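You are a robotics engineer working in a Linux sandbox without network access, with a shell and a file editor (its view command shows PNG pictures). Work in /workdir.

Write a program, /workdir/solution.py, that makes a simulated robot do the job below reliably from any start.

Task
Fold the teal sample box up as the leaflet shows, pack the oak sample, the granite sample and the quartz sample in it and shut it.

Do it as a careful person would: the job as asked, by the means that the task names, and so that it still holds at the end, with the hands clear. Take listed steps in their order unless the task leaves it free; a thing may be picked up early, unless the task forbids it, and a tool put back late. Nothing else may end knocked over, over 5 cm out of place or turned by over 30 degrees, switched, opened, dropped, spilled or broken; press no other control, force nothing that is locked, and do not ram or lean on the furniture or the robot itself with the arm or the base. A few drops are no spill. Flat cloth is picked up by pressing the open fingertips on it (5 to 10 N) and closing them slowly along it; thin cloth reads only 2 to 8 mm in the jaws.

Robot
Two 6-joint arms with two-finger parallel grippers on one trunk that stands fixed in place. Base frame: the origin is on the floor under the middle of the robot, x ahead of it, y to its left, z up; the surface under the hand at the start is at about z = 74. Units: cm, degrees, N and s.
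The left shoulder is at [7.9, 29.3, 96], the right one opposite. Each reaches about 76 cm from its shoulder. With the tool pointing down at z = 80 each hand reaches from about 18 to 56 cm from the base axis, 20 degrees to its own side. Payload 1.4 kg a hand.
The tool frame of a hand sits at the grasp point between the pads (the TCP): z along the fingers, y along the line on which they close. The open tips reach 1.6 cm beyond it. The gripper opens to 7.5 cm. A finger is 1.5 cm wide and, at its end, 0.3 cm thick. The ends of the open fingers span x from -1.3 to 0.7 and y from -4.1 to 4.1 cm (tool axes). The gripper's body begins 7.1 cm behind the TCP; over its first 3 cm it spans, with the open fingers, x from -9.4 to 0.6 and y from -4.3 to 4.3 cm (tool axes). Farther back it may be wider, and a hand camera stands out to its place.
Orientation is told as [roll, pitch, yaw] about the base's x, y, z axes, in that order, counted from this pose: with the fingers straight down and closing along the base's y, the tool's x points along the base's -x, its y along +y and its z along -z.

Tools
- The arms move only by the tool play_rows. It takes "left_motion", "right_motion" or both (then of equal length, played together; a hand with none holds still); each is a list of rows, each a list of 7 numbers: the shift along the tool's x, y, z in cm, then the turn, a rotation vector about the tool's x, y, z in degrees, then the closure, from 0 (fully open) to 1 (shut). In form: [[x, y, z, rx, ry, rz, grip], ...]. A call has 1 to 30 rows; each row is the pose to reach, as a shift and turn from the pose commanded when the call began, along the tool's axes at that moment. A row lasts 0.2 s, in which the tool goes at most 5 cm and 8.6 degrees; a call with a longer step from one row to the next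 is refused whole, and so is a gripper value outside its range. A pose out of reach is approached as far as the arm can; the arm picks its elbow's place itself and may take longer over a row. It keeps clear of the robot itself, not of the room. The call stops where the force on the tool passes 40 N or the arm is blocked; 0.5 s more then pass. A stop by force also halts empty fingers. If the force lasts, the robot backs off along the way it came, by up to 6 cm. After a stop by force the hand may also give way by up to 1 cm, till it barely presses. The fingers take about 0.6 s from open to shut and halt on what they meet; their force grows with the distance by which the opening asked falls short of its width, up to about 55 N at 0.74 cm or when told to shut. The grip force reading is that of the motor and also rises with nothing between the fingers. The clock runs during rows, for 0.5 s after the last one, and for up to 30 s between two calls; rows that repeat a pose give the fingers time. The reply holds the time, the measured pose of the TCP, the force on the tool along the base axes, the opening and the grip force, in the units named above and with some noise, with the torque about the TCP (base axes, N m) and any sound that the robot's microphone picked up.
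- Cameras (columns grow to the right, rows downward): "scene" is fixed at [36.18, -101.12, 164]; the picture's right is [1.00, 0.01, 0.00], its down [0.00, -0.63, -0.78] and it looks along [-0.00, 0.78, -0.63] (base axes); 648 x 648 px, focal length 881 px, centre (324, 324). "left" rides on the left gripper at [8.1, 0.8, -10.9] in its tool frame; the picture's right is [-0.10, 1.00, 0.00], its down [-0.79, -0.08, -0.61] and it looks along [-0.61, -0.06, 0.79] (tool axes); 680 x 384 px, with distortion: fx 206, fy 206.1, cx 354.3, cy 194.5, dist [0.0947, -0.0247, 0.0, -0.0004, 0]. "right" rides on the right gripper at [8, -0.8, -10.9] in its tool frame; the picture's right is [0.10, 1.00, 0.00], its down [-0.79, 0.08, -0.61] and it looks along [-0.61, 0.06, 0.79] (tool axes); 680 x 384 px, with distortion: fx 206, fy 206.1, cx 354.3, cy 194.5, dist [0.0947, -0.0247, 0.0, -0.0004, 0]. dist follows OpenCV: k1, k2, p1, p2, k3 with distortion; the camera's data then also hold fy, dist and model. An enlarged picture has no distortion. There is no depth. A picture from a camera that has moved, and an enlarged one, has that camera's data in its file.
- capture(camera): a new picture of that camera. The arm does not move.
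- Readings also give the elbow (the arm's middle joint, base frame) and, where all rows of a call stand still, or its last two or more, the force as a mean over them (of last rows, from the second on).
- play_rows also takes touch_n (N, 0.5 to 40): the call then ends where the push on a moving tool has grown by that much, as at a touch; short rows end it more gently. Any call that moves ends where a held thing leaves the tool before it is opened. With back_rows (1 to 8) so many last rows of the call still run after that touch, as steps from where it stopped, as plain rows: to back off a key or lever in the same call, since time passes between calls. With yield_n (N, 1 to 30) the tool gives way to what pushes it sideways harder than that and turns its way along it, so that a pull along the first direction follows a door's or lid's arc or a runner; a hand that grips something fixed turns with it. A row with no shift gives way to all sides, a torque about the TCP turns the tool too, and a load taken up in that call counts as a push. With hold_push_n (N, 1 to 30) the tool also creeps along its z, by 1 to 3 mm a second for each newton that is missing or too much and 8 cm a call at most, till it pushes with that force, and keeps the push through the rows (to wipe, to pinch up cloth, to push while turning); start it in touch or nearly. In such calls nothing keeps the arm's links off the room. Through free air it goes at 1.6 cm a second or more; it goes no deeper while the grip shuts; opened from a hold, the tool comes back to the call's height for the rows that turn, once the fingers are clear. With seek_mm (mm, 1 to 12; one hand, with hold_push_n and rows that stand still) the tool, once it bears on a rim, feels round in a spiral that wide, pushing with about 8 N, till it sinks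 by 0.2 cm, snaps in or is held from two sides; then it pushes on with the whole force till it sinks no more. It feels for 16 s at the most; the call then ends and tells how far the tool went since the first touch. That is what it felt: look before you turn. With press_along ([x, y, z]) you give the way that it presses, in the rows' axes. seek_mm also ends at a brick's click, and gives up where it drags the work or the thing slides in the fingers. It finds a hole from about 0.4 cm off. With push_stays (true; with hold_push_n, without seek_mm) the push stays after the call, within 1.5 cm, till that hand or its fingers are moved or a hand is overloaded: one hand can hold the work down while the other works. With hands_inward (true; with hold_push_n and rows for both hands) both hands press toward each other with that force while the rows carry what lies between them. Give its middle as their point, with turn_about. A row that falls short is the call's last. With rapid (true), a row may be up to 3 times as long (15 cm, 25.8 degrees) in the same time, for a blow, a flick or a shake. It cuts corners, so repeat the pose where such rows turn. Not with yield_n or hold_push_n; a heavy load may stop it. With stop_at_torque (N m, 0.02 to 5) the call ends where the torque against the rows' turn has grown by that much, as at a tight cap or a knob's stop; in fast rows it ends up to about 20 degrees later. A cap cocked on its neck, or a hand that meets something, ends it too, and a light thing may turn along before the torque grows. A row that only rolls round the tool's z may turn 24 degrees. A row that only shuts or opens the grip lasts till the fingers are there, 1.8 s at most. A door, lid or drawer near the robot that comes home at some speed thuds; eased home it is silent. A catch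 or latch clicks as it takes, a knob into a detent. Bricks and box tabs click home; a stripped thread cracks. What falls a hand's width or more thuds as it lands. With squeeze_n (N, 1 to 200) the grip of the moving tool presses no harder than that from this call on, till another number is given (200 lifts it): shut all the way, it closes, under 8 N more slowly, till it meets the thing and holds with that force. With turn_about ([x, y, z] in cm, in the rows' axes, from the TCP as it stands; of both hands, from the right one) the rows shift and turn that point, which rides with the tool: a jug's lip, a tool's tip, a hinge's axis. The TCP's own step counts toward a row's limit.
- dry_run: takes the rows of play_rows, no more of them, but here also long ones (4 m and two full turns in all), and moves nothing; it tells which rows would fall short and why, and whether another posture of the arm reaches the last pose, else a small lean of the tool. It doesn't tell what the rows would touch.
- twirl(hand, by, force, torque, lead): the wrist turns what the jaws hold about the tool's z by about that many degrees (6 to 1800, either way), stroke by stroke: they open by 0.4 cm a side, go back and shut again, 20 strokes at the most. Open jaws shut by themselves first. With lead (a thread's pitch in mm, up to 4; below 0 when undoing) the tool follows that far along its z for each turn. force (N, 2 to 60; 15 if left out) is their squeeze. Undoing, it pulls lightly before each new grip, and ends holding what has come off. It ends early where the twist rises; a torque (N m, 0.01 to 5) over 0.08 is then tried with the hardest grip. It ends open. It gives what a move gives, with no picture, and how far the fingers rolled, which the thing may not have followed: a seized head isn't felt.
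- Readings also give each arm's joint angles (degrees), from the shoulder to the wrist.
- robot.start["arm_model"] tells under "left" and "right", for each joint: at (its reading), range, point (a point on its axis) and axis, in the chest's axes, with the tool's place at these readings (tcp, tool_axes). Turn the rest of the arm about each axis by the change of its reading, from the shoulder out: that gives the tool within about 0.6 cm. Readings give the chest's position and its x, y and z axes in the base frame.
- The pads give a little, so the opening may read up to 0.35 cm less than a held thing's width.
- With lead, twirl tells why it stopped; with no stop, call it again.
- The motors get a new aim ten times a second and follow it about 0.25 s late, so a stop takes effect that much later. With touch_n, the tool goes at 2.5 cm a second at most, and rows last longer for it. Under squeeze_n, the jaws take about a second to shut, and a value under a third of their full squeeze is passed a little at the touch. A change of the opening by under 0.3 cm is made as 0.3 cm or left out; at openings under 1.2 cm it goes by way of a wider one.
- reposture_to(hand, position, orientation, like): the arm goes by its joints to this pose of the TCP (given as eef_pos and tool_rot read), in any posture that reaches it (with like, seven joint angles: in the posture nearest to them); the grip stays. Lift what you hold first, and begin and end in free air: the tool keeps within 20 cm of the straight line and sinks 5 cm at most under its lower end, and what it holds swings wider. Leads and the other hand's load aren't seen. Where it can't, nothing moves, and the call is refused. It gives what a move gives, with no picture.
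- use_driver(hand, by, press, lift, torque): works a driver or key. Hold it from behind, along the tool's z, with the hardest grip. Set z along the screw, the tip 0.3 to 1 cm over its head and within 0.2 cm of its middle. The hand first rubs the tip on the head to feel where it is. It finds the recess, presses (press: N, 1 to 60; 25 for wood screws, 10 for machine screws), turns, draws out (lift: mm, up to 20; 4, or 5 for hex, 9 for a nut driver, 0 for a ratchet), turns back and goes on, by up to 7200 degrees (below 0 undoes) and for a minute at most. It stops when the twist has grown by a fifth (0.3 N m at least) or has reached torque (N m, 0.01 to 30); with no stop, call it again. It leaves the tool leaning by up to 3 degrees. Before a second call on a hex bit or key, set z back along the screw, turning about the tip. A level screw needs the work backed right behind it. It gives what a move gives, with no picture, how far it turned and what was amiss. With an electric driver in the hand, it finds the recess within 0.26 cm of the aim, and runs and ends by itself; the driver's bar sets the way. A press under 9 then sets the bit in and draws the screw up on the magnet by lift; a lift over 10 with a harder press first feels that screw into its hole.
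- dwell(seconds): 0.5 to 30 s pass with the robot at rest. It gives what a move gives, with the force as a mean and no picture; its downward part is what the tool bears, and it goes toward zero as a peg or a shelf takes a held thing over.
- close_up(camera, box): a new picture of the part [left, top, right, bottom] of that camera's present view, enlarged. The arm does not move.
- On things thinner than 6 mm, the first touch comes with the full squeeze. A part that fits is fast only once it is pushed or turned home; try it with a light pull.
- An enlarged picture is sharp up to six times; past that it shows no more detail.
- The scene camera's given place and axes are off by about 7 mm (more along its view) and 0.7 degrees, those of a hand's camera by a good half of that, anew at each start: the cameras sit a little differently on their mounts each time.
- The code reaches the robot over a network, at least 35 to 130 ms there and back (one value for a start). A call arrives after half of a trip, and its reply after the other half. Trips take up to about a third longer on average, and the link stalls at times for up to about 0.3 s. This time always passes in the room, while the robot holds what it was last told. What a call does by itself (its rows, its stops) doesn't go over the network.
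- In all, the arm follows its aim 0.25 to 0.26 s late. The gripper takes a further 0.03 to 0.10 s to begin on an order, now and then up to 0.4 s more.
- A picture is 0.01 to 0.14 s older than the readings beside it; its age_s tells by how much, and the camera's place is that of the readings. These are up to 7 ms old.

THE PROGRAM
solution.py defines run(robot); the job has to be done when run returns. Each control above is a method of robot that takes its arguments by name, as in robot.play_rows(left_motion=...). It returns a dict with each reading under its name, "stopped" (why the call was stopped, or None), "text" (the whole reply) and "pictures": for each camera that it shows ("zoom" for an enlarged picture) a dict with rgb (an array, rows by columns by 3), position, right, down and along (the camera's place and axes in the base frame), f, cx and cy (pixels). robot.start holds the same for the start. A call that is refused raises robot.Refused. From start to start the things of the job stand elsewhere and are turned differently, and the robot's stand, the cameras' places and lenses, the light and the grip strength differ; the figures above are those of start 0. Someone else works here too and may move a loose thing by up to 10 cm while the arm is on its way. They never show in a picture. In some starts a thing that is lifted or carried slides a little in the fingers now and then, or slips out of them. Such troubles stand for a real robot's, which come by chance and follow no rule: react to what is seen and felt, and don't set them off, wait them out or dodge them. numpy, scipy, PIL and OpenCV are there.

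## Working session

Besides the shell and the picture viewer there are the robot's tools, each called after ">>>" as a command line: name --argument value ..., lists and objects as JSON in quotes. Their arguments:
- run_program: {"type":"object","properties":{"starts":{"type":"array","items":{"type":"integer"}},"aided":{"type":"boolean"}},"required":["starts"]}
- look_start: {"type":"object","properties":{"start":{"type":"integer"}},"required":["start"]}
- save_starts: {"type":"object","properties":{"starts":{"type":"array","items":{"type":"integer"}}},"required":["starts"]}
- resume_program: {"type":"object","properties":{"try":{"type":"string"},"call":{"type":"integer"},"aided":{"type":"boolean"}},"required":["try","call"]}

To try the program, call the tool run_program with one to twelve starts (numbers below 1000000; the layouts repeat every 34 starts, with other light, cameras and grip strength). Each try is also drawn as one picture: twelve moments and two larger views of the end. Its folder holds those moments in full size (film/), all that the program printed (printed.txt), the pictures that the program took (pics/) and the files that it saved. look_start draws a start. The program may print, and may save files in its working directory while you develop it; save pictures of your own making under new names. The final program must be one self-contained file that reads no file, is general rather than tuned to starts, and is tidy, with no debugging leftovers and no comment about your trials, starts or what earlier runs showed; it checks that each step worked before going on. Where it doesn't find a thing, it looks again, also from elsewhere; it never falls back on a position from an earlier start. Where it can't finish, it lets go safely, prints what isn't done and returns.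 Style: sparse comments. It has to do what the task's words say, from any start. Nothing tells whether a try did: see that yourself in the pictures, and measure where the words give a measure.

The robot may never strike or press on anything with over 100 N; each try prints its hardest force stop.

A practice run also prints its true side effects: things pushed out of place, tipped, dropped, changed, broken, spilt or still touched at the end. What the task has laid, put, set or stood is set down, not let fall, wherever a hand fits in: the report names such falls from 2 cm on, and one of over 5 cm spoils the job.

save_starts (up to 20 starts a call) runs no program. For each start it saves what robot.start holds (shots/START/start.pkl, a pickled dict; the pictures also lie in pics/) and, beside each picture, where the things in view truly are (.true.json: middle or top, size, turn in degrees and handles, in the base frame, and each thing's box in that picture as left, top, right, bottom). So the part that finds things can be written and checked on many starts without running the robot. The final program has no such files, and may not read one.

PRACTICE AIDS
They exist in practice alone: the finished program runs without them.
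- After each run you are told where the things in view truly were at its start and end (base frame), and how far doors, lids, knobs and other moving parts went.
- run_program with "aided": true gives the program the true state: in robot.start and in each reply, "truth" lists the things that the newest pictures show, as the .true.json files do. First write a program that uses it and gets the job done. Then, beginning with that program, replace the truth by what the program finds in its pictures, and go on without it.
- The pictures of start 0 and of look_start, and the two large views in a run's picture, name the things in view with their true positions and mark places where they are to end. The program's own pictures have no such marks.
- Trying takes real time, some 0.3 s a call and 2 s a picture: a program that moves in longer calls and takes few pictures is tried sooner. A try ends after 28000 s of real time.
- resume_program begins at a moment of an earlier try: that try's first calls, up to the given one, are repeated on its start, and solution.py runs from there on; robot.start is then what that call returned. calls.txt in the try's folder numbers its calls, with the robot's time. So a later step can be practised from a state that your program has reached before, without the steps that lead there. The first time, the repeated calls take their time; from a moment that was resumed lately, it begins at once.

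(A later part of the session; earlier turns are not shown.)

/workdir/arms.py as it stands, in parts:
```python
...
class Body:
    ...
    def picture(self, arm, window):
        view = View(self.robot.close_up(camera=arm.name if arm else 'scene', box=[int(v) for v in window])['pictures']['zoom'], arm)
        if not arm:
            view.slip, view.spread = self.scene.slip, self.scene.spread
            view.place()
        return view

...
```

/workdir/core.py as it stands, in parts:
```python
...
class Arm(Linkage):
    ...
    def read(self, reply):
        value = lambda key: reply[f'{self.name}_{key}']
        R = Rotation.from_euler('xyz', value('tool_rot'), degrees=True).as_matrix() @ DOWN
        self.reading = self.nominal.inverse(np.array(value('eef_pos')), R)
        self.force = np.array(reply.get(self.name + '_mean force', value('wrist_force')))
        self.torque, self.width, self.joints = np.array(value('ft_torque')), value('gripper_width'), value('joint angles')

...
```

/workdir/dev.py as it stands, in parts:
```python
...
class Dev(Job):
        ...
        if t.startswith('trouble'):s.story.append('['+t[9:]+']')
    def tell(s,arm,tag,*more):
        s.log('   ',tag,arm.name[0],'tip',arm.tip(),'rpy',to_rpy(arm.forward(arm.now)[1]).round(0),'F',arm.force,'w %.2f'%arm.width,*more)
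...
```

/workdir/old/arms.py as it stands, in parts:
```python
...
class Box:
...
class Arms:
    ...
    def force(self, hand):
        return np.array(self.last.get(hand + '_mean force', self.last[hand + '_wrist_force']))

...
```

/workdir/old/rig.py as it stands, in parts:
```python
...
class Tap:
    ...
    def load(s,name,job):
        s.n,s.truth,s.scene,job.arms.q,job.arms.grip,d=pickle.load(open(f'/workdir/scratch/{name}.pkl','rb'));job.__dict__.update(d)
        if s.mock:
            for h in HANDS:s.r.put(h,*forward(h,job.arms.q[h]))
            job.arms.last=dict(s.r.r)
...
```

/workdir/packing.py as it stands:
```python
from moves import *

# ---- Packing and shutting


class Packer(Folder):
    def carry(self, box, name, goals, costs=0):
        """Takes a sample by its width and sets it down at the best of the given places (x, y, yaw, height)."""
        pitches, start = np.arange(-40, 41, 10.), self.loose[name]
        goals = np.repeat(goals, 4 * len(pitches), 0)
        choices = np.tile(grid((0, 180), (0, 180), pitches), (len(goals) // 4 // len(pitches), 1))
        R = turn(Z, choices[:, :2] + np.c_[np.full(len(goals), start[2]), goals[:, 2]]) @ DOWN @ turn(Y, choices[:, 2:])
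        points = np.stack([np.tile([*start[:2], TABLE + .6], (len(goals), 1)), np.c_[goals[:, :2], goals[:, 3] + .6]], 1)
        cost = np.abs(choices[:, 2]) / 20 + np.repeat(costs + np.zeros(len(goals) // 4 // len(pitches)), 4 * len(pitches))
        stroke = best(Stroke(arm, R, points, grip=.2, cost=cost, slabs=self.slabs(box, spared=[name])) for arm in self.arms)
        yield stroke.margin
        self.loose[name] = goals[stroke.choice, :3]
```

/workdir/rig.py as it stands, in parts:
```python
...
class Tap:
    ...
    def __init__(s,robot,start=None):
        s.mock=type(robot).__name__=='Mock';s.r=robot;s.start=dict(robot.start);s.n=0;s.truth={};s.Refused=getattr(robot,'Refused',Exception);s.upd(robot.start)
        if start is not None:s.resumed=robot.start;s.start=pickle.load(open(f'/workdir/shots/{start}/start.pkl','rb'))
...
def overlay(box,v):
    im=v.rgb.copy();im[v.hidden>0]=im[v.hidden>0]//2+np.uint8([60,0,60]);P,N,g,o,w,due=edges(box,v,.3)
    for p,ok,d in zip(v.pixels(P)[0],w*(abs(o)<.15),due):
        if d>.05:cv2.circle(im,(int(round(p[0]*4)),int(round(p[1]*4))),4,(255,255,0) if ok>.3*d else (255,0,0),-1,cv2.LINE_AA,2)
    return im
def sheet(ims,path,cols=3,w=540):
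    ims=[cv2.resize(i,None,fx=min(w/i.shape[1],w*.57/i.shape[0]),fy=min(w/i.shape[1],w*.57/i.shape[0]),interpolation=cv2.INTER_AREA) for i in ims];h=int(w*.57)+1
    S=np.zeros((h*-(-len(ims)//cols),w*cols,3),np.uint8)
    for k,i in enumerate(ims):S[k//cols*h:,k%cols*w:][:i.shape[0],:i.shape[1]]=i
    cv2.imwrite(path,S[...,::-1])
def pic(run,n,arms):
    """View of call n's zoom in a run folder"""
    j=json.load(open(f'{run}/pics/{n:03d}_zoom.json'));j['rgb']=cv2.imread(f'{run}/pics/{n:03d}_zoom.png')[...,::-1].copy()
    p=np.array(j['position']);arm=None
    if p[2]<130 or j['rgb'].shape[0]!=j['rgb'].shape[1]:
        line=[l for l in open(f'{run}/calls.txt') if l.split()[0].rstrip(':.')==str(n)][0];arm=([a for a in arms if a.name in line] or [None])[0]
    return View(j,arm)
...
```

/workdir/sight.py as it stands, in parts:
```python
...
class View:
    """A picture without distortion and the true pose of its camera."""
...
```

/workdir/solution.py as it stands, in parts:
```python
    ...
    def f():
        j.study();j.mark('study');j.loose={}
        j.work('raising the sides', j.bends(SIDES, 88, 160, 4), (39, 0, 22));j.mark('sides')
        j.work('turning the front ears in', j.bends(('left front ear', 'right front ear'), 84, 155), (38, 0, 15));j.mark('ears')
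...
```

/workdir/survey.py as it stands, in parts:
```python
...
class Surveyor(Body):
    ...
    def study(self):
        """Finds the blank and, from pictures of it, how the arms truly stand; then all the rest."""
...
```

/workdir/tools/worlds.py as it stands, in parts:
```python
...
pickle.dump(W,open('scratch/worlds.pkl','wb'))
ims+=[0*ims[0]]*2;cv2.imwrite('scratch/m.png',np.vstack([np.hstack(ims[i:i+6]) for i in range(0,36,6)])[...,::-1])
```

```bash
cd /workdir; cat old/job.py; cat runs/063_start25/log.txt | cut -c1-260
```

```text
from rig import *
class Dry(Exception):pass
class Job:
    dry=False
    def __init__(s,robot):
        s.robot=robot;s.arms=Arms(robot);s.box=Box(0,0,0);"teal sample box" in robot.truth and robot.fill(s.box);s.things=[]
    def slabs(s,touched=(),**k):return s.box.slabs(touched,**k)+s.things
    def go(s,h,q,grip=None,**k):
        A=s.arms;g=A.grip[h] if grip is None else grip;o=OTHER[h]
        gap,way=A.route(h,A.q[h],q,s.slabs(),g,balls(o,np.array([A.q[o],A.measured(o)]),A.grip[o]))
        if gap<.5:print('  route gap %.1f'%gap)
        if not A.play({h:way},g,**k):raise Trouble('the way was blocked')
    def park(s,h):
        if np.abs(s.arms.q[h]-park(h)).max()>1e-6:s.go(h,park(h),rest=0)
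        s.arms.anchor(h)
    def crease(s,name,N=22,Fz=29,top=40,a=1.5,hands=HANDS,spots=(-3,0,3),L=None):
        A=s.arms;H,e,n,m=s.box.crease(name);L=L or PANELS[name][3];nu=np.degrees(np.arctan2(n[1],n[0]))
        th=np.linspace(0,top,6);roll=lambda a:np.degrees(np.arctan2(L*sind(th),a+L*cosd(th)))
        plans=[]
        for h in hands:
            for flip in(1,-1):
                phis=np.arange(-25,26,5.);R0=turn(n,phis)@turn(Z,nu-90*flip)@DOWN
                for x in spots:
                    P=H+e*x-n*a+Z*CARD/2
                    st=Stroke(h,turn(e,roll(a))@R0[:,None],[P]*6,[0,0,-Fz],[0,-flip*3.3,1.6],.1,np.abs(phis)/25+abs(x)/10,s.slabs())
                    plans.append((st.score,h,flip,P,st,phis[st.choice]))
        _,h,flip,P,st,phi=max(plans,key=lambda p:p[0])
        if s.dry:raise Dry(st.margin,st.score,h)
        print('crease',name,h,'flip',flip,'phi',phi,'margin %.1f'%st.margin)
        R0=st.R[0];cx=0 if abs(phi)<3 else .6*np.sign(-R0[2,0]);inner=lambda w:np.array([cx,-flip*(w/2+.1),1.6])
        s.park(OTHER[h]);r=-2.
        q=reach(h,P+Z*1.2,turn(e,r)@R0,inner(7.5));s.go(h,q,0,squeeze_n=N);A.settle(h,q,.3)
        for i in range(6):
            A.play({h:[loaded(h,reach(h,P,turn(e,r)@R0,inner(7.5)),P+n*1.5,[0,0,-Fz])]},speed=.8)
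            d=np.array(A.last[h+'_ft_torque'])@e/A.force(h)[2]*100
            if abs(d+2.3)<.8 or s.robot.mock:break
            r+=np.clip((d+2.3)*.8,-3,3)
        tell(A,h,'cop %.1f r %.1f'%(d,r))
        A.jaws(h,1,8,squeeze_n=N);tell(A,h,'clamp')
        w=A.width(h) if not s.robot.mock else a+L;P=A.tip(h,inner(w));R=A.pose(h)[1] if not s.robot.mock else R0;a=w-L
        if s.robot.mock:P=plans[0][3]*0+H-n*a
        span=np.hypot(L*sind(th),a+L*cosd(th))
        q=[loaded(h,reach(h,P,turn(e,t)@R,inner(sp)),P,[0,0,-Fz]) for t,sp in zip(roll(a),span)]
        A.play({h:q[1:]},rest=0);tell(A,h,'rolled');s.robot.sync(s.box)
        A.play({h:[A.measured(h)]},rest=0);A.jaws(h,0)
        p,R=forward(h,A.q[h]);A.play({h:[inverse(h,p+Z*4+n*.5,R)]},rest=0);s.park(h);s.robot.sync(s.box)
    def pair(s,R,paths,F,cost,slabs,holds,hold,moved=(),hands=HANDS,**kw):
        plans=[];RH=leaning([0,15,30,42],30)
        for h in hands:
            for c,path in paths:
                f=Stroke(h,R,path,F,cost=cost+c,slabs=slabs,**kw)
                if f.margin<-.5:continue
                pts=f.points
                line=np.asarray(F)[np.argmax(norm(np.asarray(F)[:,:2]))];line=np.cross(line,Z)/norm(line[:2])
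                for P in holds:
                    if (P[1]-pts[:,1].mean())*(1 if h=='right' else -1)<-3:continue
                    o=Stroke(OTHER[h],RH,[P],[0,0,-hold],cost=(tilt_of(RH)/30)**2+abs((P-pts[len(pts)//2])@line)/15,slabs=s.slabs()+list(moved),avoid=f.swept,keep=80)
                    plans.append((f.score+o.score,f,o,P,pts))
        A=s.arms
        for _,f,o,P,pts in sorted(plans,key=lambda p:-p[0]):
            h,g=f.hand,o.hand
            if A.route(h,park(h),f.q[0],s.slabs(),1,np.r_[o.swept])[0]>.3:break
        else:raise Trouble('no plan')
        if s.dry:raise Dry(min(f.margin,o.margin),f.score+o.score,h)
        print(' pair',h,pts[0],to_rpy(f.R[0]).round(0),'margin %.1f'%f.margin,'holder',P,to_rpy(o.R[0]).round(0),'%.1f'%o.margin)
        s.go(g,reach(g,P+Z*1.2,o.R[0]),1,squeeze_n=200,rest=0);A.play({g:o.command},speed=1);tell(A,g,'hold')
        s.held=g,reach(g,P+Z*2,o.R[0])
        return f,pts
    def free(s):
        g,q=s.held;s.arms.play({g:[q]},rest=0);s.park(OTHER[g]);s.park(g);s.robot.sync(s.box)
    def moment(s,th,t0,k):return 100*k*np.maximum(np.minimum(th-t0,16+.365*(th-16)),0)
    def sweep(s,name,top,holds,hold=20,k=.006,r=3.9,spots=(-3,0,3),look=(),more=(1,1.8,2.8),dwell=0):
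        A=s.arms;H,e,n,m=s.box.crease(name);L=PANELS[name][3];t0=s.box.angle[name];r=min(r,L-1)
        th=np.array([t0,*[t for t in(30,45,60,75,90,105,120,135,150) if t0+5<t<top-5],top]);d=np.outer(cosd(th),n)+np.outer(sind(th),m);nrm=np.outer(sind(th),n)-np.outer(cosd(th),m)
        tips=np.where((th<90)[:,None],d*L-Z*(L-r)+n*.5,d*r+nrm*.45);tips[0,2]=-.1 if t0<55 else tips[0,2];tips[:,2]=np.maximum(tips[:,2],-.1)
        gam=np.interp(th,[0,60,90,120,150,180],[10,10,-10,-50,-78,-90]);M=s.moment(th,t0,k)*np.interp(th,[120,150,160],more)
        F=(M/np.where(th<90,L,r)/sind(th+gam))[:,None]*(np.outer(sind(gam),m)-np.outer(cosd(gam),n))
        tips=np.vstack([tips[0]+n*1.3,tips]);F=np.vstack([[0,0,0],F]);th=np.r_[t0,th]
        R=leaning([0,8,16,24]);lean=-np.degrees(np.arcsin(R[:,:,2]@n));ok=(R[:,:,0]@n<.25)&(lean>-3);R,lean=R[ok],lean[ok]
        kids=[name]+[c for c in PANELS if PANELS[c][0]==name];print('sweep',name)
        f,pts=s.pair(R,[(abs(x)/10,H+e*x+tips) for x in spots],F,np.abs(lean-14)/20+tilt_of(R)/50,s.slabs(kids,**{name:th}),holds,hold,s.slabs(**{name:top}));h=f.hand
        s.go(h,reach(h,pts[0]+Z*1.5,f.R[0]),1,squeeze_n=200);A.settle(h,reach(h,pts[0]+Z*1.5,f.R[0]),.4)
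        A.play({h:[reach(h,pts[0]-Z*.3,f.R[0])]},speed=1);tell(A,h,'down')
        i=1
        for t in (*look,top):
            j=np.searchsorted(th,t,'right')
            if j>i:
                A.play({h:f.command[i:j]},speed=1.5,rest=8);i=j;tell(A,h,'%d want %s %s'%(th[j-1],pts[j-1],-F[j-1]));s.robot.sync(s.box)
        if dwell:s.robot.dwell(seconds=dwell)
        if s.robot.mock:s.box.angle[name]=.635*(top-16)
        back=[reach(h,pts[j]+Z*(j<len(th)-1)*.5,f.R[0]) for j in range(len(th)-1,0,-1) if th[j]>=100]
        A.play({h:back+[A.raised(h,back[-1],4)]},speed=2,rest=0);s.free()
    def ear(s,name,top,holds,k=.0018,r=4.0,dwell=0,times=1):
        A=s.arms;H,e,n,m=s.box.crease(name);t0=s.box.angle[name];th=np.r_[t0,np.linspace(t0,top,8)];side=PANELS[name][0]
        d=np.outer(cosd(th),n)+np.outer(sind(th),m);nrm=np.outer(sind(th),n)-np.outer(cosd(th),m)
        tips=H+d*r+nrm*.15;tips[0]+=nrm[0]*1.2;tips[:,2]=TABLE+2.2;F=-nrm*(s.moment(th,t0,k)*np.interp(th,[130,160],[1,2])/r)[:,None]
        R0=leaning([0,12,22],15);spins=np.array([0,.25,.5]);R=np.concatenate([R0[:,None]@turn(Z,-np.sign(e[2])*f*(th-t0)) for f in spins]);print('ear',name)
        out=bulge(R,-nrm,2.6);ok=out.max(-1)<2.1;R,out=R[ok],out[ok];cost=tilt_of(R[:,0])/30+out.mean(-1)
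        f,pts=s.pair(R,[(0,tips+nrm*out[...,None])],F,cost,[x for x in s.slabs() if norm(x[0]-H-d[0]*PANELS[name][3]/2)>.5],holds,16);h=f.hand
        s.go(h,f.q[0],1,squeeze_n=200);tell(A,h,'want %s'%pts[0]);A.settle(h,f.q[0],.4);tell(A,h)
        for i in range(times):
            A.play({h:f.command[1+3*(i>0):]},speed=1.5);tell(A,h,'want %s %s'%(pts[-1],-F[-1]));s.robot.sync(s.box)
            if dwell:s.robot.dwell(seconds=dwell);s.robot.sync(s.box)
            A.play({h:list(f.q[::-1][:6])},speed=2,rest=0)
        A.play({h:[A.raised(h,f.q[3],5)]},speed=2,rest=0);s.free()
        if s.robot.mock:s.box.angle[name]=.635*(top-16)
    def shift(s,pose,names=('left side','right side')):
        A=s.arms;plans=[];goal=Box(*pose);goal.angle=s.box.angle
        for name in names:
            if s.box.angle[name]<60:continue
            lean=90-s.box.angle[name];mid=np.array(PANELS[name][1]);out=heading(PANELS[name][2])[:2]
            for h in HANDS:
                for x in(-4,0,4):
                    pts=[b.point(name,*(mid+out*2.2+[0,x])) for b in(s.box,goal)];phis=np.tile(np.arange(-30,31,10.),2);flips=np.repeat([90,-90],7)
                    R=np.stack([turn(e,-lean)@turn(n,phis)@turn(Z,np.degrees(np.arctan2(n[1],n[0]))+flips)@DOWN for _,e,n,_ in(s.box.crease(name),goal.crease(name))],1)
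                    f=Stroke(h,R,pts,grip=.5,cost=np.abs(phis)/30+abs(x-4)/10);plans.append((f.score,f,name))
        _,f,name=max(plans,key=lambda p:p[0]);h=f.hand;print('shift',name,h,'margin %.1f'%f.margin);s.park(OTHER[h])
        s.go(h,f.q[0],.5);A.jaws(h,1,5,squeeze_n=20);tell(A,h,'grip')
        A.play({h:[A.raised(h,f.q[0],.6),A.raised(h,f.q[1],.6),f.q[1]]},speed=2,spin=4);A.jaws(h,.5,2);s.box.pose[:]=pose
        A.play({h:[A.raised(h,f.q[1],5)]},rest=0);s.park(h);s.robot.sync(s.box)
    def roll(s,holds,lean=35,span=6.,phis=np.arange(-30,31,10.)):
        A=s.arms;H,e,n,m=s.box.crease('front wall');nu=np.degrees(np.arctan2(n[1],n[0]))
        # out, up, force out, force up, opening, lean
        T=np.array([[12,-.1,0,0,0,lean],[9.2,0,-1,0,0,lean],[8.7,2.6,-1,1.2,0,lean],[7.1,5.3,-2,.8,0,lean],[4.9,7.3,-2.5,-.3,0,lean],
           [4.9,7.3,-2.5,-.3,span,lean],[2.1,8.4,-2.8,-1.5,span,lean],[-1.2,8,-2.7,-2.8,span,lean],[-3.3,6.8,-2.4,-3.8,span,lean],[-4.1,5.1,-2,-5,span,lean],[-4,4,-1.5,-6,5.4,lean],
           [-3.2,3,-1,-8,3.8,20],[-2.5,2.4,-.5,-10,2.6,5],[-2.2,2.2,0,-10,2.3,0],[-.9,2,0,-6,0,0]])
        pts=H+np.outer(T[:,0],n)+np.outer(T[:,1],m);F=np.outer(T[:,2],n)+np.outer(T[:,3],m);grips=1-T[:,4]/7.5;print('roll');plans=[]
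        skip=['front wall','wall top','inner wall','left front ear','right front ear']
        for flip in(1,-1):
            R=turn(e,-T[:,5])@(turn(n,phis)@turn(Z,nu-90*flip)@DOWN)[:,None];on=np.c_[0*grips,-flip*np.maximum(T[:,4],1*(T[:,5]<1))/2,0*grips+1.6]
            plans+=[(Stroke(h,R,pts,F,on,.3,np.abs(phis)/20).score,h,R,on) for h in HANDS]
        _,h,R,on=max(plans,key=lambda p:p[0])
        f,pts=s.pair(R,[(0,pts)],F,np.abs(phis)/20,[],holds,16,hands=[h],on_tool=on,grip=.3)
        s.go(h,A.raised(h,f.q[0],1.5),1,squeeze_n=200,rest=0);A.play({h:[A.raised(h,f.q[0],-.3)]},speed=1);tell(A,h,'down')
        for a,b in((1,5),(5,6),(6,10),(10,12),(12,14),(14,15)):
            A.play({h:f.command[a:b]},grips[a:b],speed=1,spin=3,rest=2+5*(b==15),squeeze_n=200);tell(A,h,'pusher %s want %s'%(A.tip(h,on[b-1]),pts[b-1]));s.robot.sync(s.box,13,H)
        s.pinching=h
    def seat(s):
        A=s.arms;h=s.pinching;g=OTHER[h];H,e,n,m=s.box.crease('front wall');nu=np.degrees(np.arctan2(n[1],n[0]));on=[-1.8,0,.3]
        O=np.array([(side,yaw,roll,pitch) for side in(0,180) for yaw in(-30,-15,0,15,30) for roll in(-20,-10,0,10,20) for pitch in(25,35)],float)
        R=turn(n,O[:,2])@turn(Z,nu+180+O[:,0]+O[:,1])@DOWN@turn(Y,O[:,3]);C=abs(O[:,1])/40+abs(O[:,2])/20+O[:,0]/300
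        av=(balls(h,A.measured(h),.9),balls(h,A.q[h],.9));pl=[]
        for u in(-7.5,-5.5,5.5,7.5):
            P=s.box.point('floor',u,-7.7,5.5);f=Stroke(g,R,[P,P+Z*2],[[0,0,-32],[0,0,0]],on,cost=C,avoid=av);pl.append((f.score,f,P))
        _,f,P=max(pl,key=lambda p:p[0]);print('seat',P,to_rpy(f.R[0]),f.margin)
        A.play({g:[A.measured(g)]},rest=0);s.go(g,f.q[1]);tell(A,g,'edge %s'%A.tip(g,on))
        for F in(8,16,24,30,35):
            A.play({g:[loaded(g,f.q[0],P,-Z*F)]},speed=1.2);tell(A,g,'edge %s'%A.tip(g,on));s.robot.sync(s.box,11,H)
            if F==16:A.jaws(h,1-1.3/7.5,3);tell(A,h)
        s.robot.save('d5',s)
        A.play({g:[f.q[1]]});s.robot.sync(s.box,11,H)
        A.play({h:[A.measured(h)]});A.jaws(h,.1);A.play({h:[A.raised(h,A.q[h],7)]},rest=0);s.robot.sync(s.box)
    def nudge(s,force=4):
        A=s.arms;plans=[];R0=leaning([0,10,20])
        for names in(('left side','right side'),('right side','left side')):
            for v in(-4,0,4):
                fs=[]
                for h,name in zip(HANDS,names):
                    H,e,n,m=s.box.crease(name);P=H+m*3.8+s.box.frame('floor')[0][:,1]*v;R=R0[R0[:,:,0]@n<.25]
                    fs.append(Stroke(h,R,[P+n*2.8,P+n*.5],[0*n,-n*force],cost=tilt_of(R)/20,slabs=s.slabs([name]),avoid=fs[0].swept if fs else None))
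                plans.append((fs[0].score+fs[1].score-abs(v)/8,fs))
        fs=max(plans,key=lambda p:p[0])[1];print('nudge',[(to_rpy(f.R[0]).round(0),round(f.margin,1)) for f in fs])
        for f in fs:s.go(f.hand,f.q[0],1,squeeze_n=200,rest=0)
        A.play({f.hand:f.command[1:] for f in fs},speed=1,rest=3)
        for h in HANDS:tell(A,h)
        s.robot.sync(s.box);A.play({f.hand:[f.q[0],A.raised(f.hand,f.q[0],4)] for f in fs},speed=2,rest=0)
        for h in HANDS:s.park(h)
        s.robot.sync(s.box)
    def leave(s):
        A=s.arms;h=s.pinching;A.play({h:[A.measured(h)]});A.jaws(h,.1);A.play({h:[A.raised(h,A.q[h],7)]},rest=0);s.free()
    def pack(s,name,u,v,along):
        A=s.arms;t=s.robot.truth[name];C=np.array([*t['centre'][:2],TABLE+.6]);yaw=t['yaw'];D=s.box.point('floor',u,v,.75);plans=[]
        pitch=np.arange(-30,31,10.)
        for h in HANDS:
            for a in(0,180):
                for c in(0,180):
                    R=np.stack([turn(Z,y)@DOWN@turn(Y,pitch) for y in(yaw+a,s.box.pose[2]+along+c)],1)
                    f=Stroke(h,R,[C,D],grip=.3,cost=np.abs(pitch)/20,slabs=s.slabs());plans.append((f.score,f))
        f=max(plans,key=lambda p:p[0])[1];h=f.hand;print('pack',name,h,'%.1f'%f.margin,to_rpy(f.R[0]).round(0),to_rpy(f.R[1]).round(0));s.park(OTHER[h])
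        q=A.raised(h,f.q[0],2.5);s.go(h,q,0);A.settle(h,q);A.play({h:[A.q[h]+f.q[0]-q]},speed=1.5);A.jaws(h,1,6,squeeze_n=30);tell(A,h,'grip')
        q=A.raised(h,f.q[1],6);A.play({h:[A.raised(h,f.q[0],12)]},carrying=True,rest=0);s.go(h,q,carrying=True);A.settle(h,q,.15)
        A.play({h:[A.q[h]+A.raised(h,f.q[1],-.3)-q]},speed=1.2,carrying=True);tell(A,h,'put %s'%D);A.jaws(h,1-5.5/7.5,3);A.play({h:[q]},speed=2,rest=0);s.park(h);s.robot.sync(s.box)
    def lift(s,holds,top=50,wings=(('left lid wing',-1),('right lid wing',1))):
        A=s.arms;b=s.box;th=np.linspace(0,top,5);ang={'back wall':th*.75,'lid':th*.25};H,e,n,m=b.crease('back wall');plans=[];RH=leaning([0,15,30],30)
        for name,side in wings:
            pts=b.point(name,side*10.7,23.5,0,**ang);lean=np.tile(np.arange(-30,11,10.),2);flips=np.repeat([0,180],5)
            R=turn(e,lean[:,None]+th)@(turn(Z,b.pose[2]+90+flips)@DOWN)[:,None]
            for h in HANDS:
                f=Stroke(h,R,pts,grip=.6,cost=np.abs(lean+20)/30,slabs=s.slabs(['left lid wing','right lid wing','lid'],**ang))
                for P in holds:
                    if (P[1]-pts[:,1].mean())*(1 if h=='right' else -1)<-3:continue
                    o=Stroke(OTHER[h],RH,[P],[0,0,-15],cost=(tilt_of(RH)/30)**2,slabs=s.slabs(),avoid=f.swept);plans.append((f.score+o.score,f,o,P))
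        _,f,o,P=max(plans,key=lambda p:p[0]);h,g=f.hand,o.hand;print('lift',h,f.margin,o.margin,to_rpy(f.R[0]))
        s.go(g,reach(g,P+Z*1.2,o.R[0]),1,squeeze_n=200,rest=0);A.play({g:o.command},speed=1);tell(A,g,'hold');s.held=g,reach(g,P+Z*2,o.R[0])
        q=A.raised(h,f.q[0],3.5);s.go(h,q,.55);A.settle(h,q);A.play({h:[f.q[0]]},speed=1.5);A.jaws(h,1,5,squeeze_n=15);tell(A,h,'grip')
        A.play({h:f.q[1:]},speed=2,spin=5);tell(A,h,'want %s'%f.points[-1]);s.robot.sync(b)
        A.play({h:f.q[2:4][::-1]},speed=2,spin=5,rest=0);A.jaws(h,.55);A.play({h:[A.raised(h,f.q[2],6)]},rest=0);s.free()
    def shut(s):
        A=s.arms;b=s.box;H,e,n,m=b.crease('back wall');w0,l0,f0=b.angle['back wall'],b.angle['lid'],b.angle['lid flap']
        wall=np.array([w0,w0,30,50,70,85,90,90,90,90,90,90.]);lid=np.array([l0,l0,16,26,30,32,42,55,65,75,82,92.]);psi=wall+lid;ang={'back wall':wall,'lid':lid}
        nrm=np.outer(sind(psi),n)-np.outer(cosd(psi),m);lean=np.interp(psi,[0,90,170],[30,20,20]);plans=[]
        F=-nrm*np.interp(psi,[w0+l0,60,155,165,172,182],[0,1.5,2.5,4,6,14])[:,None];R=turn(e,-lean)@leaning([0,15])[:,None];cost=np.maximum(R[:,0,:,0]@n,0)*2+tilt_of(R[:,-1])/30;print('shut')
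        RB=turn(e,30)@leaning([0,15]);RB=RB[RB[:,:,0]@n>-.3];cb=bulge(RB,n,3)+tilt_of(RB)/30
        tuck={'back wall':90,'lid':np.array([65,65,65,75,79,79.]),'lid flap':np.array([f0,f0,112,108,104,104])}
        for h in HANDS:
            for u in(-4,0,4):
                p=b.point('lid',u,np.interp(psi,[60,130],[26,22]),-.5,**ang);p[psi<60]=(b.point('lid',u,28.35,0,**ang)-Z*2-n*.3)[psi<60];p[0]+=n*2;p[:,2]=np.maximum(p[:,2],TABLE+.6)
                f=Stroke(h,R,p,F,cost=cost+abs(u)/10,slabs=s.slabs(['lid','lid flap'],**ang))
                for x in(-4,0,4):
                    P=b.point('lid flap',x,28.35+np.array([2.4,2.4,2.4,2.2,1.8,1.8]),-.5,**tuck);P[0]-=n*2.5;P[-1]+=Z-n*3
                    o=Stroke(OTHER[h],RB,P,np.outer([0,0,3,3,3,0],n),cost=cb+abs(x)/10,slabs=s.slabs(['wall top','front wall','inner wall','lid flap','lid'],**tuck),avoid=(f.swept[0][8:-1],f.swept[1][8:-1]));plans.append((f.score+o.score,f,o))
        _,f,o=max(plans,key=lambda p:p[0]);h,g=f.hand,o.hand;p=f.points;print(h,f.margin,to_rpy(f.R[-1]),p[-1],o.margin,to_rpy(o.R[0]),o.points[0])
        look=lambda:s.robot.sync(b,16,b.point('floor',0,-2,4))
        s.go(h,f.q[0],1,squeeze_n=200);A.settle(h,f.q[0],.4)
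        A.play({h:f.command[1:9]},speed=2);tell(A,h,'want %s'%p[8]);look()
        s.go(g,o.q[0],1,squeeze_n=200);A.settle(g,o.q[0],.2);A.play({g:o.command[1:3]},speed=1);tell(A,g,'want %s'%o.points[2]);look()
        for i in(0,1):A.play({h:[f.command[9+i]],g:[o.command[3+i]]},speed=.6);tell(A,h,'want %s'%p[9+i]);tell(A,g,'want %s'%o.points[3+i]);look()
        A.play({g:o.q[-1:]},speed=1.5,rest=0);s.park(g);look()
        A.play({h:f.command[-1:]},speed=1);tell(A,h,'want %s'%p[-1]);look()
        s.robot.save('h2',s);A.play({h:[A.raised(h,f.q[-1],6)]},speed=1.5);look();s.park(h);s.robot.dwell(seconds=20);look()
48 study 0.68 [ 43.9  -6.2 176.2] [ 0.3  1.  -0.1 -3.   0.6  1.8 -1.   0.6  0.5 -0.6  0.2  0.2 -0.1 -0.1 -0.4] [-0.4  0.2  0.8 -0.4 -1.3 -0.4  0.4  0.4  0.2 -0.1 -0.2  0.4 -0.3 -0.1 -0.2]
48 samples {'oak': ((1.479174081965166), ([33.1, 24.9,  5.2])), 'granite': ((1.4250061390309545), ([ 26. , -46.6,  -1. ])), 'quartz': ((1.5835674757975844), ([ 39.8, -44.9,  15.9]))} leaflet [60.3 -3.   5.8] edge 15.8
48 CHECKPOINT study
48 raising the sides [('crease', 'left side'), ('crease', 'right side')] [1.9 2.1]
48 > crease right side
53 confirm 0.69 [-0.1  1.1  0.2]
53 trouble: the box is not where it was
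62   seen 0.72 [ 43.9  -6.1 176.2]  TRUE [ 43.9  -6.8 176. ] 
62 raising the sides [('crease', 'left side'), ('crease', 'right side')] [1.9 2.1]
62 > crease right side
69 confirm 0.66 [-0.1  1.2  0.2]
70     press r tip [31.2 -8.1 74. ] rpy [ 0. -4. 86.] F [-1.3  0.1 25.3] w 7.49 [-1.1 -0.3 -0.4] [-1.1 -0.4 -0.3] cop -3.6
71     clamp r tip [31.7 -8.2 73.9] rpy [-1. -4. 86.] F [-0.4  0.1 25.2] w 6.00
72     rolled r tip [32.7 -8.2 75.7] rpy [40. -3. 84.] F [-2.2  0.4 24.7] w 5.02
73   !! ['stopped in row 3 (right hand): the held thing left the tool; the commanded pose is now the measured one'] stopped in row 3 (right hand): the held thing left the tool; the commanded pose is now the measured one [-0.3, -0.2, -0.3] [0.2, 0.5, 0.6]
84   seen 0.67 [ 43.9  -6.2 176.2] rs 22(0.2) TRUE [ 43.9  -6.8 176. ] rs 20
84 raising the sides [('crease', 'left side'), ('sweep', 'right side', 160, 4)] [1.9 2.1]
84 > sweep right side
87 confirm 0.62 [-0.2  1.   0.2]
87 trouble: the box is not where it was
95   seen 0.68 [ 43.9  -6.2 176.2] rs 21(0.4) TRUE [ 43.9  -6.8 176. ] rs 20
95 raising the sides [('crease', 'left side'), ('sweep', 'right side', 160, 4)] [2.  1.9]
95 > crease left side
99 confirm 0.75 [-0.2  0.5  0.2]
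100     press r tip [ 54.5 -13.6  73.5] rpy [ -3.  -2. -93.] F [-6.3 -1.2 25.4] w 7.45 [-0.5 -0.7 -0.6] [-0.5 -0.6 -1. ] cop 3.6
101     clamp r tip [ 54.4 -13.6  73.3] rpy [ -3.  -2. -93.] F [ 1.  -0.2 25.2] w 6.88
102   !! ['stopped in row 6 (right hand): the arm was blocked (hand on something outside); the commanded pose is now the measured one'] stopped in row 6 (right hand): the arm was blocked (hand on something outside); the commanded pose is now the measured one [
102     rolled r tip [ 54.5 -13.7  75.6] rpy [ 36.  -0. -94.] F [-1.1 -1.4  2.8] w 4.48
113   seen 0.63 [ 43.4  -6.1 175.8] ls 21(0.7) rs 22(0.4) TRUE [ 43.4  -6.8 176. ] ls 21 rs 20
113 raising the sides [('sweep', 'left side', 160, 4), ('sweep', 'right side', 160, 4)] [1.  1.9]
113 > sweep right side
116 confirm 0.74 [-0.2  0.3  0.2]
117     hold r tip [49.1 -7.5 74. ] rpy [ -2.  13. -60.] F [-1.5 -0.8 14.6] w 0.00
120     down l tip [27.5 -5.2 74.4] rpy [  16.  -19. -102.] F [0.  0.1 0.4] w 0.00 [27.4 -5.  74.2]
121     swept l tip [36.8 -4.3 74.7] rpy [  15.  -15. -102.] F [-2.9  0.  25.8] w 0.00 [37.4 -5.7 76. ] [-4.   0.3 28.8]
132   seen 0.75 [ 43.5  -6.  175.4] ls 21(0.7) rs 95(1.0) rfe -44(1.0) rbe 44(0.0) TRUE [ 43.6  -6.7 175. ] ls 21 rs 94 rfe -44 rbe -44
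132 raising the sides [('sweep', 'left side', 160, 4)] [0.9]
132 > sweep left side
135 confirm 0.57 [-0.1  0.9  0.2]
135 trouble: the box is not where it was
143   seen 0.74 [ 43.5  -6.1 175.3] ls 20(0.8) rs 95(1.0) rfe -45(0.9) rbe 44(0.0) TRUE [ 43.6  -6.7 175. ] ls 21 rs 94 rfe -44 rbe -44
143 raising the sides [('sweep', 'left side', 160, 4)] [0.9]
143 > sweep left side
146 confirm 0.59 [-0.1  0.5  0.2]
147     hold l tip [36.6 -8.3 74. ] rpy [-11.   5.  59.] F [-0.2  1.1 17. ] w 0.00
150     down r tip [ 59.3 -13.5  74.6] rpy [  -1.    8. -100.] F [-0.8 -0.3  0.5] w 0.00 [ 59.1 -13.3  74.2]
151     swept r tip [ 49.  -13.3  74.8] rpy [  -1.    5. -100.] F [ 4.8  0.8 23.9] w 0.00 [ 49.  -12.5  76. ] [ 4.  -0.3 28.8]
162   seen 0.74 [ 43.1  -6.  175.5] rs 91(1.0) rfe -44(1.0) lbe 19(0.3) rbe 44(0.1) TRUE [ 43.2  -6.7 176. ] ls 90 rs 90 lfe -28 rfe -44 lbe -24 rbe -44
162 raising the sides [('crease', 'left side')] [2.5]
162 > crease left side
169 confirm 0.63 [-0.8  1.2  0.1]
169 trouble: the box is not where it was
178   seen 0.75 [ 43.1  -6.  175.4] rs 91(1.0) rfe -45(0.9) lbe 19(0.4) rbe 43(0.1) TRUE [ 43.2  -6.7 176. ] ls 90 rs 90 lfe -28 rfe -44 lbe -24 rbe -44
178 raising the sides [('crease', 'left side')] [2.5]
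178 > crease left side
183 confirm 0.63 [-0.8  1.1  0.2]
184     press r tip [54.  -9.7 73.6] rpy [ 3. -8. 85.] F [-3.5  0.1 25.4] w 7.45 [-0.4 -0.4 -0.6] [-0.4 -0.4 -1. ] cop 1.1
185     clamp r tip [52.7 -9.7 73.6] rpy [ 6. -8. 84.] F [-1.8 -0.  25.8] w 2.17
185 trouble: the finger slid over the edge
194   seen 0.75 [ 43.4  -6.  175.3] ls 6(0.5) rs 91(1.0) rfe -44(0.9) lbe 18(0.4) rbe 43(0.1) TRUE [ 43.4  -6.7 175. ] ls 85 rs 90 lfe -28 rfe -44 lbe -24 rbe -44
194 raising the sides [('crease', 'left side')] [0.5]
194 > crease left side
198 confirm 0.66 [-0.3  1.2  0.3]
198 trouble: the box is not where it was
207   seen 0.76 [ 43.4  -5.9 175.4] ls 6(0.6) rs 91(1.0) rfe -44(0.9) lbe 18(0.4) rbe 43(0.1) TRUE [ 43.4  -6.7 175. ] ls 85 rs 90 lfe -28 rfe -44 lbe -24 rbe -44
207 raising the sides [('crease', 'left side')] [0.4]
207 > crease left side
214 confirm 0.68 [-0.4  1.2  0.2]
215     press r tip [ 54.  -10.5  73.4] rpy [ -3.  -2. -94.] F [-1.4  0.  25.3] w 7.49 [-0.6 -0.7 -0.7] [-0.6 -0.6 -1.1] cop -1.0
216     clamp r tip [ 52.8 -10.3  73.5] rpy [ -6.  -2. -94.] F [-1.6 -0.5 26.1] w 2.09
216 trouble: the finger slid over the edge
225   seen 0.76 [ 43.7  -6.  175.9] ls 7(0.6) rs 91(1.0) rfe -44(1.0) lbe 18(0.4) rbe 42(0.1) TRUE [ 43.7  -6.7 176. ] ls 85 rs 90 lfe -28 rfe -44 lbe -24 rbe -44
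225 raising the sides [('crease', 'left side')] [0.4]
225 > crease left side
230 confirm 0.65 [-0.4  1.2  0.2]
230 trouble: the box is not where it was
239   seen 0.75 [ 43.7  -6.  175.9] ls 6(0.6) rs 91(1.0) rfe -45(1.0) lbe 18(0.4) rbe 42(0.1) wt 3(0.9) TRUE [ 43.7  -6.7 176. ] ls 85 rs 90 lfe -28 rfe -44 lbe -24 rbe -44
```

```bash
cd /workdir; ls runs/063_start25/pics | head -20; ls runs/063_start25/pics | wc -l; cat runs/063_start25/pics/$(ls runs/063_start25/pics | grep json | sed -n 5p); sed -n 1,12p runs/063_start25/calls.txt; du -sh runs; df -h . | tail -1
```

```text
000_left.json
000_left.png
000_right.json
000_right.png
000_scene.json
000_scene.png
002_zoom.json
002_zoom.png
003_zoom.json
003_zoom.png
004_zoom.json
004_zoom.png
005_zoom.json
005_zoom.png
007_zoom.json
007_zoom.png
008_zoom.json
008_zoom.png
009_zoom.json
009_zoom.png
228
{"position": [22.18, 33.05, 109.4], "right": [0.1054, 0.9944, -0.0104], "down": [0.8443, -0.0841, 0.5292], "along": [0.5254, -0.0645, -0.8485], "f": 463.7, "cx": 12.1, "cy": 412.7, "age_s": 0.085}1 1.6 s play_rows
2 1.6 s close_up
3 1.7 s close_up
4 1.7 s close_up
5 1.8 s close_up
6 3.8 s play_rows
7 3.8 s close_up
8 3.9 s close_up
9 3.9 s close_up
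10 4.0 s close_up
11 5.8 s play_rows
12 5.8 s close_up
848M	runs
/dev/vda        252G  2.8G   79G   4% /
```

```bash
cd /workdir; ls runs/063_start25/pics | grep png | tr '\n' ' ' | cut -c1-1600; echo; grep close_up runs/063_start25/calls.txt | awk '{print $1}' | tr '\n' ' '
```

```text
000_left.png 000_right.png 000_scene.png 002_zoom.png 003_zoom.png 004_zoom.png 005_zoom.png 007_zoom.png 008_zoom.png 009_zoom.png 010_zoom.png 013_zoom.png 014_zoom.png 015_zoom.png 016_zoom.png 018_zoom.png 021_zoom.png 023_zoom.png 026_zoom.png 028_zoom.png 032_zoom.png 034_zoom.png 037_zoom.png 041_zoom.png 044_zoom.png 046_zoom.png 049_zoom.png 051_zoom.png 054_zoom.png 056_zoom.png 063_zoom.png 064_zoom.png 070_zoom.png 071_zoom.png 072_zoom.png 073_zoom.png 074_zoom.png 081_zoom.png 082_zoom.png 097_zoom.png 098_zoom.png 099_zoom.png 100_zoom.png 101_zoom.png 103_zoom.png 104_zoom.png 109_zoom.png 110_zoom.png 111_zoom.png 112_zoom.png 113_zoom.png 117_zoom.png 118_zoom.png 130_zoom.png 131_zoom.png 132_zoom.png 133_zoom.png 134_zoom.png 137_zoom.png 138_zoom.png 153_zoom.png 154_zoom.png 155_zoom.png 156_zoom.png 157_zoom.png 159_zoom.png 160_zoom.png 165_zoom.png 166_zoom.png 167_zoom.png 168_zoom.png 169_zoom.png 171_zoom.png 172_zoom.png 187_zoom.png 188_zoom.png 189_zoom.png 190_zoom.png 191_zoom.png 197_zoom.png 198_zoom.png 204_zoom.png 205_zoom.png 206_zoom.png 207_zoom.png 208_zoom.png 212_zoom.png 213_zoom.png 221_zoom.png 222_zoom.png 223_zoom.png 224_zoom.png 225_zoom.png 228_zoom.png 229_zoom.png 235_zoom.png 236_zoom.png 237_zoom.png 238_zoom.png 239_zoom.png 245_zoom.png 246_zoom.png 254_zoom.png 255_zoom.png 256_zoom.png 257_zoom.png 258_zoom.png 263_zoom.png 264_zoom.png 269_zoom.png 270_zoom.png 271_zoom.png 272_zoom.png 273_zoom.png 

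2 3 4 5 7 8 9 10 12 13 14 15 17 19 21 23 25 28 30 32 35 37 39 41 43 45 47 52 53 58 59 60 61 62 68 69 80 81 82 83 84 86 87 91 92 93 94 95 98 99 109 110 111 112 113 115 116 128 129 130 131 132 134 135 139 140 141 142 143 145 146 158 159 160 161 162 168 169 174 175 176 177 178 182 183 190 191 192 193 194 197 198 203 204 205 206 207 213 214 221 222 223 224 225 229 230 235 236 237 238 239 
```

```bash
cd /workdir; python - <<'E'
import re
s=open('rig.py').read()
s=s[:s.index('def pic(run')]+'''def load_views(run,arms,who=None):
    """{call: View} of a run folder"""
    import glob
    files=sorted(glob.glob(f'{run}/pics/*_zoom.json'),key=lambda f:int(f.split('/')[-1].split('_')[0]));A={a.name:a for a in arms}
    shots=who or pickle.load(open(f'{run}/shots.pkl','rb'))
    class L(dict):
        def __missing__(s,n):
            i=[x[0] for x in shots].index(n);j=json.load(open(files[i-len(shots)]));j['rgb']=cv2.imread(files[i-len(shots)][:-4]+'png')[...,::-1].copy()
            v=s[n]=View(j,A.get(shots[i][1]));v.width=shots[i][2];return v
    V=L();V.shots=shots;return V
'''
open('rig.py','w').write(s)
s=open('dev.py').read()
s=s.replace("    def tell(s,","""    def picture(s,arm,window):
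        v=super().picture(arm,window);s.robot.shots.append((s.robot.n,arm and arm.name,arm and arm.width,arm and (arm.order.copy(),arm.force.copy())));pickle.dump(s.robot.shots,open('shots.pkl','wb'));return v
    def tell(s,""")
open('dev.py','w').write(s)
s=open('rig.py').read()
s=s.replace("s.n=0;s.truth={}","s.n=0;s.shots=[];s.truth={}")
open('rig.py','w').write(s)
E
cat > scratch/t11.py <<'E'
import sys;sys.path.insert(0,'/workdir')
from dev import *
np.set_printoptions(precision=2)
run='runs/063_start25'
n,start,state,truth=pickle.load(open(run+'/study.pkl','rb'))
arms=state['arms'];box=state['box']
calls=[int(l.split()[0]) for l in open(run+'/calls.txt') if 'close_up' in l]
who={}
for k,c in enumerate(calls[:12]):who[c]='left' if k%4<2 else 'right'
for c in calls[13:20]:who[c]='left'
for c in calls[20:27]:who[c]='right'
for c in (52,68,86,98,115):who[c]='right'
for c in (58,59):who[c]='left'
for c in (60,61):who[c]='right'
V=load_views(run,arms,[(c,who.get(c),7.5) for c in calls])
for c in calls[:27]+[52,68,58,59,60,61]:
    v=V[c];v.spread=np.repeat([1.,2],3);b=Box(box.pose)
    sh=fit(b,[v],(2,1.5,1,.6,.4,.3,.3),{},1e-3)['all']
    tipmove=''
    if v.arm:
        tip=v.arm.tip(q=v.reading+v.arm.offset);tipmove=v.slip[:3]+np.radians(np.cross(v.slip[3:],tip-v.at))
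    print(c,who.get(c),'%.2f'%sh,v.slip,tipmove,v.arm and v.reading.round(0))
sheet([overlay(box,V[c]) for c in (19,21,23,35,37,39,52,68,17)],'scratch/m.png')
E
python scratch/t11.py
```

```text
2 left 0.66 [-0.3  -0.02  0.1   0.17 -0.79  0.27] [-0.11  0.06  0.19] [ 4.  6. 87. 93. -0.  5.]
3 left 0.00 [0. 0. 0. 0. 0. 0.] [0. 0. 0.] [ 4.  6. 87. 93. -0.  5.]
4 right 0.80 [ 0.07  0.04 -0.09  0.04 -0.34  0.17] [ 0.14  0.07 -0.05] [-4.  5. 87. 93.  0. -4.]
5 right 0.69 [-0.31  0.23  0.21 -0.29 -0.83 -0.11] [-0.12  0.15  0.31] [-4.  5. 87. 93.  0. -4.]
7 left 0.62 [-0.3   0.01  0.   -0.04 -0.41  0.13] [-0.22  0.02  0.08] [ 3. 21. 55. 93.  0.  3.]
8 left 0.00 [0. 0. 0. 0. 0. 0.] [0. 0. 0.] [ 3. 21. 55. 93.  0.  3.]
9 right 0.75 [-0.1  -0.06 -0.    0.25 -0.02 -0.49] [-0.08 -0.1   0.01] [-3. 21. 55. 92. -0. -3.]
10 right 0.48 [-0.25  0.06  0.03 -0.01 -0.23 -0.1 ] [-0.21  0.04  0.07] [-3. 21. 55. 92. -0. -3.]
12 left 0.60 [-0.14  0.21  0.14 -0.31 -0.01  0.02] [-0.14  0.18  0.15] [ 3. 26. 42. 85.  1.  3.]
13 left 0.00 [0. 0. 0. 0. 0. 0.] [0. 0. 0.] [ 3. 26. 42. 85.  1.  3.]
14 right 0.31 [-0.06 -0.02 -0.03 -0.05  0.19 -0.02] [-0.08 -0.03 -0.07] [-3. 26. 43. 85. -1. -3.]
15 right 0.60 [-0.36  0.15  0.12 -0.13 -0.08 -0.28] [-0.34  0.08  0.14] [-3. 26. 43. 85. -1. -3.]
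17 None 0.84 [ 0.39 -0.5  -0.12 -0.41 -0.25 -0.33]  None
19 left 0.67 [-0.01 -0.04  0.09  0.01  0.08  0.25] [-0.05  0.    0.08] [ -51.   22.  105.   33.  -24. -107.]
21 left 0.61 [-0.11 -0.09  0.13  0.33 -0.05 -0.2 ] [-0.11 -0.03  0.13] [ -40.   37.   90.   34.   23. -105.]
23 left 0.77 [-0.05 -0.   -0.19  0.31  0.02  0.32] [-0.06  0.1  -0.18] [-70.  45.  49.  76. -30. -98.]
25 left 0.55 [-0.08 -0.24  0.22  0.22 -0.18 -0.06] [-0.03 -0.19  0.22] [-25.  51.  46.  88.  31. -85.]
28 left 0.79 [ 0.07  0.1   0.16  0.47 -0.55  0.27] [0.17 0.12 0.  ] [-53.  56.  44.  69.  29.  92.]
30 left 0.56 [-0.12 -0.06 -0.07  0.25 -0.45  0.06] [-0.01 -0.   -0.08] [-60.  46.  58.  62. -27.  93.]
32 left 0.58 [-0.13 -0.11  0.06  0.08 -0.51 -0.3 ] [-0.04 -0.09  0.05] [-59.  25. 112.  18. -16.  94.]
35 right 0.58 [-0.33 -0.05  0.23 -0.25 -0.56 -0.47] [-0.16 -0.05  0.13] [  12.   22.  100.   49.  -29. -105.]
37 right 0.59 [ 0.02 -0.14 -0.07 -0.05 -0.14 -0.1 ] [ 0.06 -0.15 -0.07] [ 59.  20.  99.  61.  33. -91.]
39 right 0.55 [-0.08  0.03 -0.05  0.13 -0.24  0.12] [-0.01  0.05 -0.07] [ 56.  62.  40.  91.  31. -91.]
41 right 0.60 [-0.15  0.19 -0.03 -0.31 -0.31  0.2 ] [-0.12  0.13 -0.08] [ 49.  11. 127.  12.  12. -74.]
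43 right 0.64 [-0.07  0.05 -0.05 -0.29 -0.3   0.41] [-0.07  0.03 -0.06] [ 34.  60.  35.  83. -13.   4.]
45 right 0.69 [-0.23  0.29  0.04 -0.5  -0.43  0.19] [-0.12  0.19  0.09] [  3.  22. 115.  25. -25.  97.]
47 right 0.75 [-0.1  -0.1  -0.09 -0.35 -0.27  0.14] [-0.04 -0.12  0.01] [ 47.  38.  76.  57.  32. 105.]
52 right 0.63 [-0.08  0.06  0.04 -0.41 -0.44 -0.22] [ 0.04 -0.02 -0.02] [ 44.  33.  99.  42.  -0. -42.]
68 right 0.64 [-0.13  0.08 -0.   -0.35 -0.56 -0.21] [ 0.01  0.01 -0.06] [ 45.  33.  99.  42.  -0. -42.]
58 left 0.73 [-0.45 -0.17  0.09  0.24 -0.72  0.06] [-0.3  -0.11  0.19] [-0.  5. 86. 89. -0.  0.]
59 left 0.70 [-0.33 -0.03  0.07  0.07 -0.57 -0.03] [-0.21 -0.02  0.15] [-0.  5. 86. 89. -0.  0.]
60 right 0.67 [-0.23  0.18 -0.02 -0.04 -0.61  0.27] [-0.11  0.21  0.06] [ 0.  6. 86. 89.  0. -0.]
61 right 0.62 [-0.29  0.22 -0.04 -0.07 -0.69  0.22] [-0.15  0.23  0.05] [ 0.  6. 86. 89.  0. -0.]
```

```bash
cd /workdir; grep -l blocked runs/*/printed.txt runs/*/log.txt 2>/dev/null; grep -B2 -A1 "was blocked (hand" runs/063_start13/log.txt runs/063_start25/log.txt | cut -c1-520
```

```text
runs/027_start18/printed.txt
runs/043_start2/printed.txt
runs/044_start2/printed.txt
runs/049_start2/printed.txt
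runs/063_start13/printed.txt
runs/063_start13/log.txt
runs/063_start25/log.txt
runs/063_start13/log.txt-55     press r tip [49.4 -7.6 73.5] rpy [ -3.  -1. -65.] F [-5.2 -3.3 23.7] w 7.42 [-0.2 -0.7 -0.6] [-0.3 -0.6 -1. ] cop 3.4
runs/063_start13/log.txt-56     clamp r tip [49.5 -7.5 73.5] rpy [ -3.  -1. -65.] F [ 0.9  0.  24.9] w 6.66
runs/063_start13/log.txt:57   !! ['stopped in row 6 (right hand): the arm was blocked (hand on something outside); the commanded pose is now the measured one'] stopped in row 6 (right hand): the arm was blocked (hand on something outside); the commanded pose is now the measured one [-0.4, -0.1, -0.4] [0.3, 0.3, 0.4]
runs/063_start13/log.txt-57     rolled r tip [48.9 -7.7 75.5] rpy [ 36.  -1. -66.] F [0.3 0.3 0.4] w 3.65
--
runs/063_start13/log.txt-103     hold r tip [ 34.9 -14.2  74. ] rpy [  5.  10. -59.] F [-0.5 -2.  16.2] w 0.00
runs/063_start13/log.txt-106     down l tip [55.2 -2.7 74.5] rpy [-21.  12.  58.] F [-1.4  0.4  0.5] w 0.00 [55.1 -2.8 74.2]
runs/063_start13/log.txt:107   !! ['stopped in row 30 (left hand): the arm was blocked (hand on something outside); the commanded pose is now the measured one'] stopped in row 30 (left hand): the arm was blocked (hand on something outside); the commanded pose is now the measured one [-0.7, 1.2, 2.5] [1.2, -0.3, -0.5]
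runs/063_start13/log.txt-107 trouble: a move was cut short
--
runs/063_start25/log.txt-100     press r tip [ 54.5 -13.6  73.5] rpy [ -3.  -2. -93.] F [-6.3 -1.2 25.4] w 7.45 [-0.5 -0.7 -0.6] [-0.5 -0.6 -1. ] cop 3.6
runs/063_start25/log.txt-101     clamp r tip [ 54.4 -13.6  73.3] rpy [ -3.  -2. -93.] F [ 1.  -0.2 25.2] w 6.88
runs/063_start25/log.txt:102   !! ['stopped in row 6 (right hand): the arm was blocked (hand on something outside); the commanded pose is now the measured one'] stopped in row 6 (right hand): the arm was blocked (hand on something outside); the commanded pose is now the measured one [-0.1, 0.0, -0.3] [-1.1, -1.4, 2.8]
runs/063_start25/log.txt-102     rolled r tip [ 54.5 -13.7  75.6] rpy [ 36.  -0. -94.] F [-1.1 -1.4  2.8] w 4.48
```

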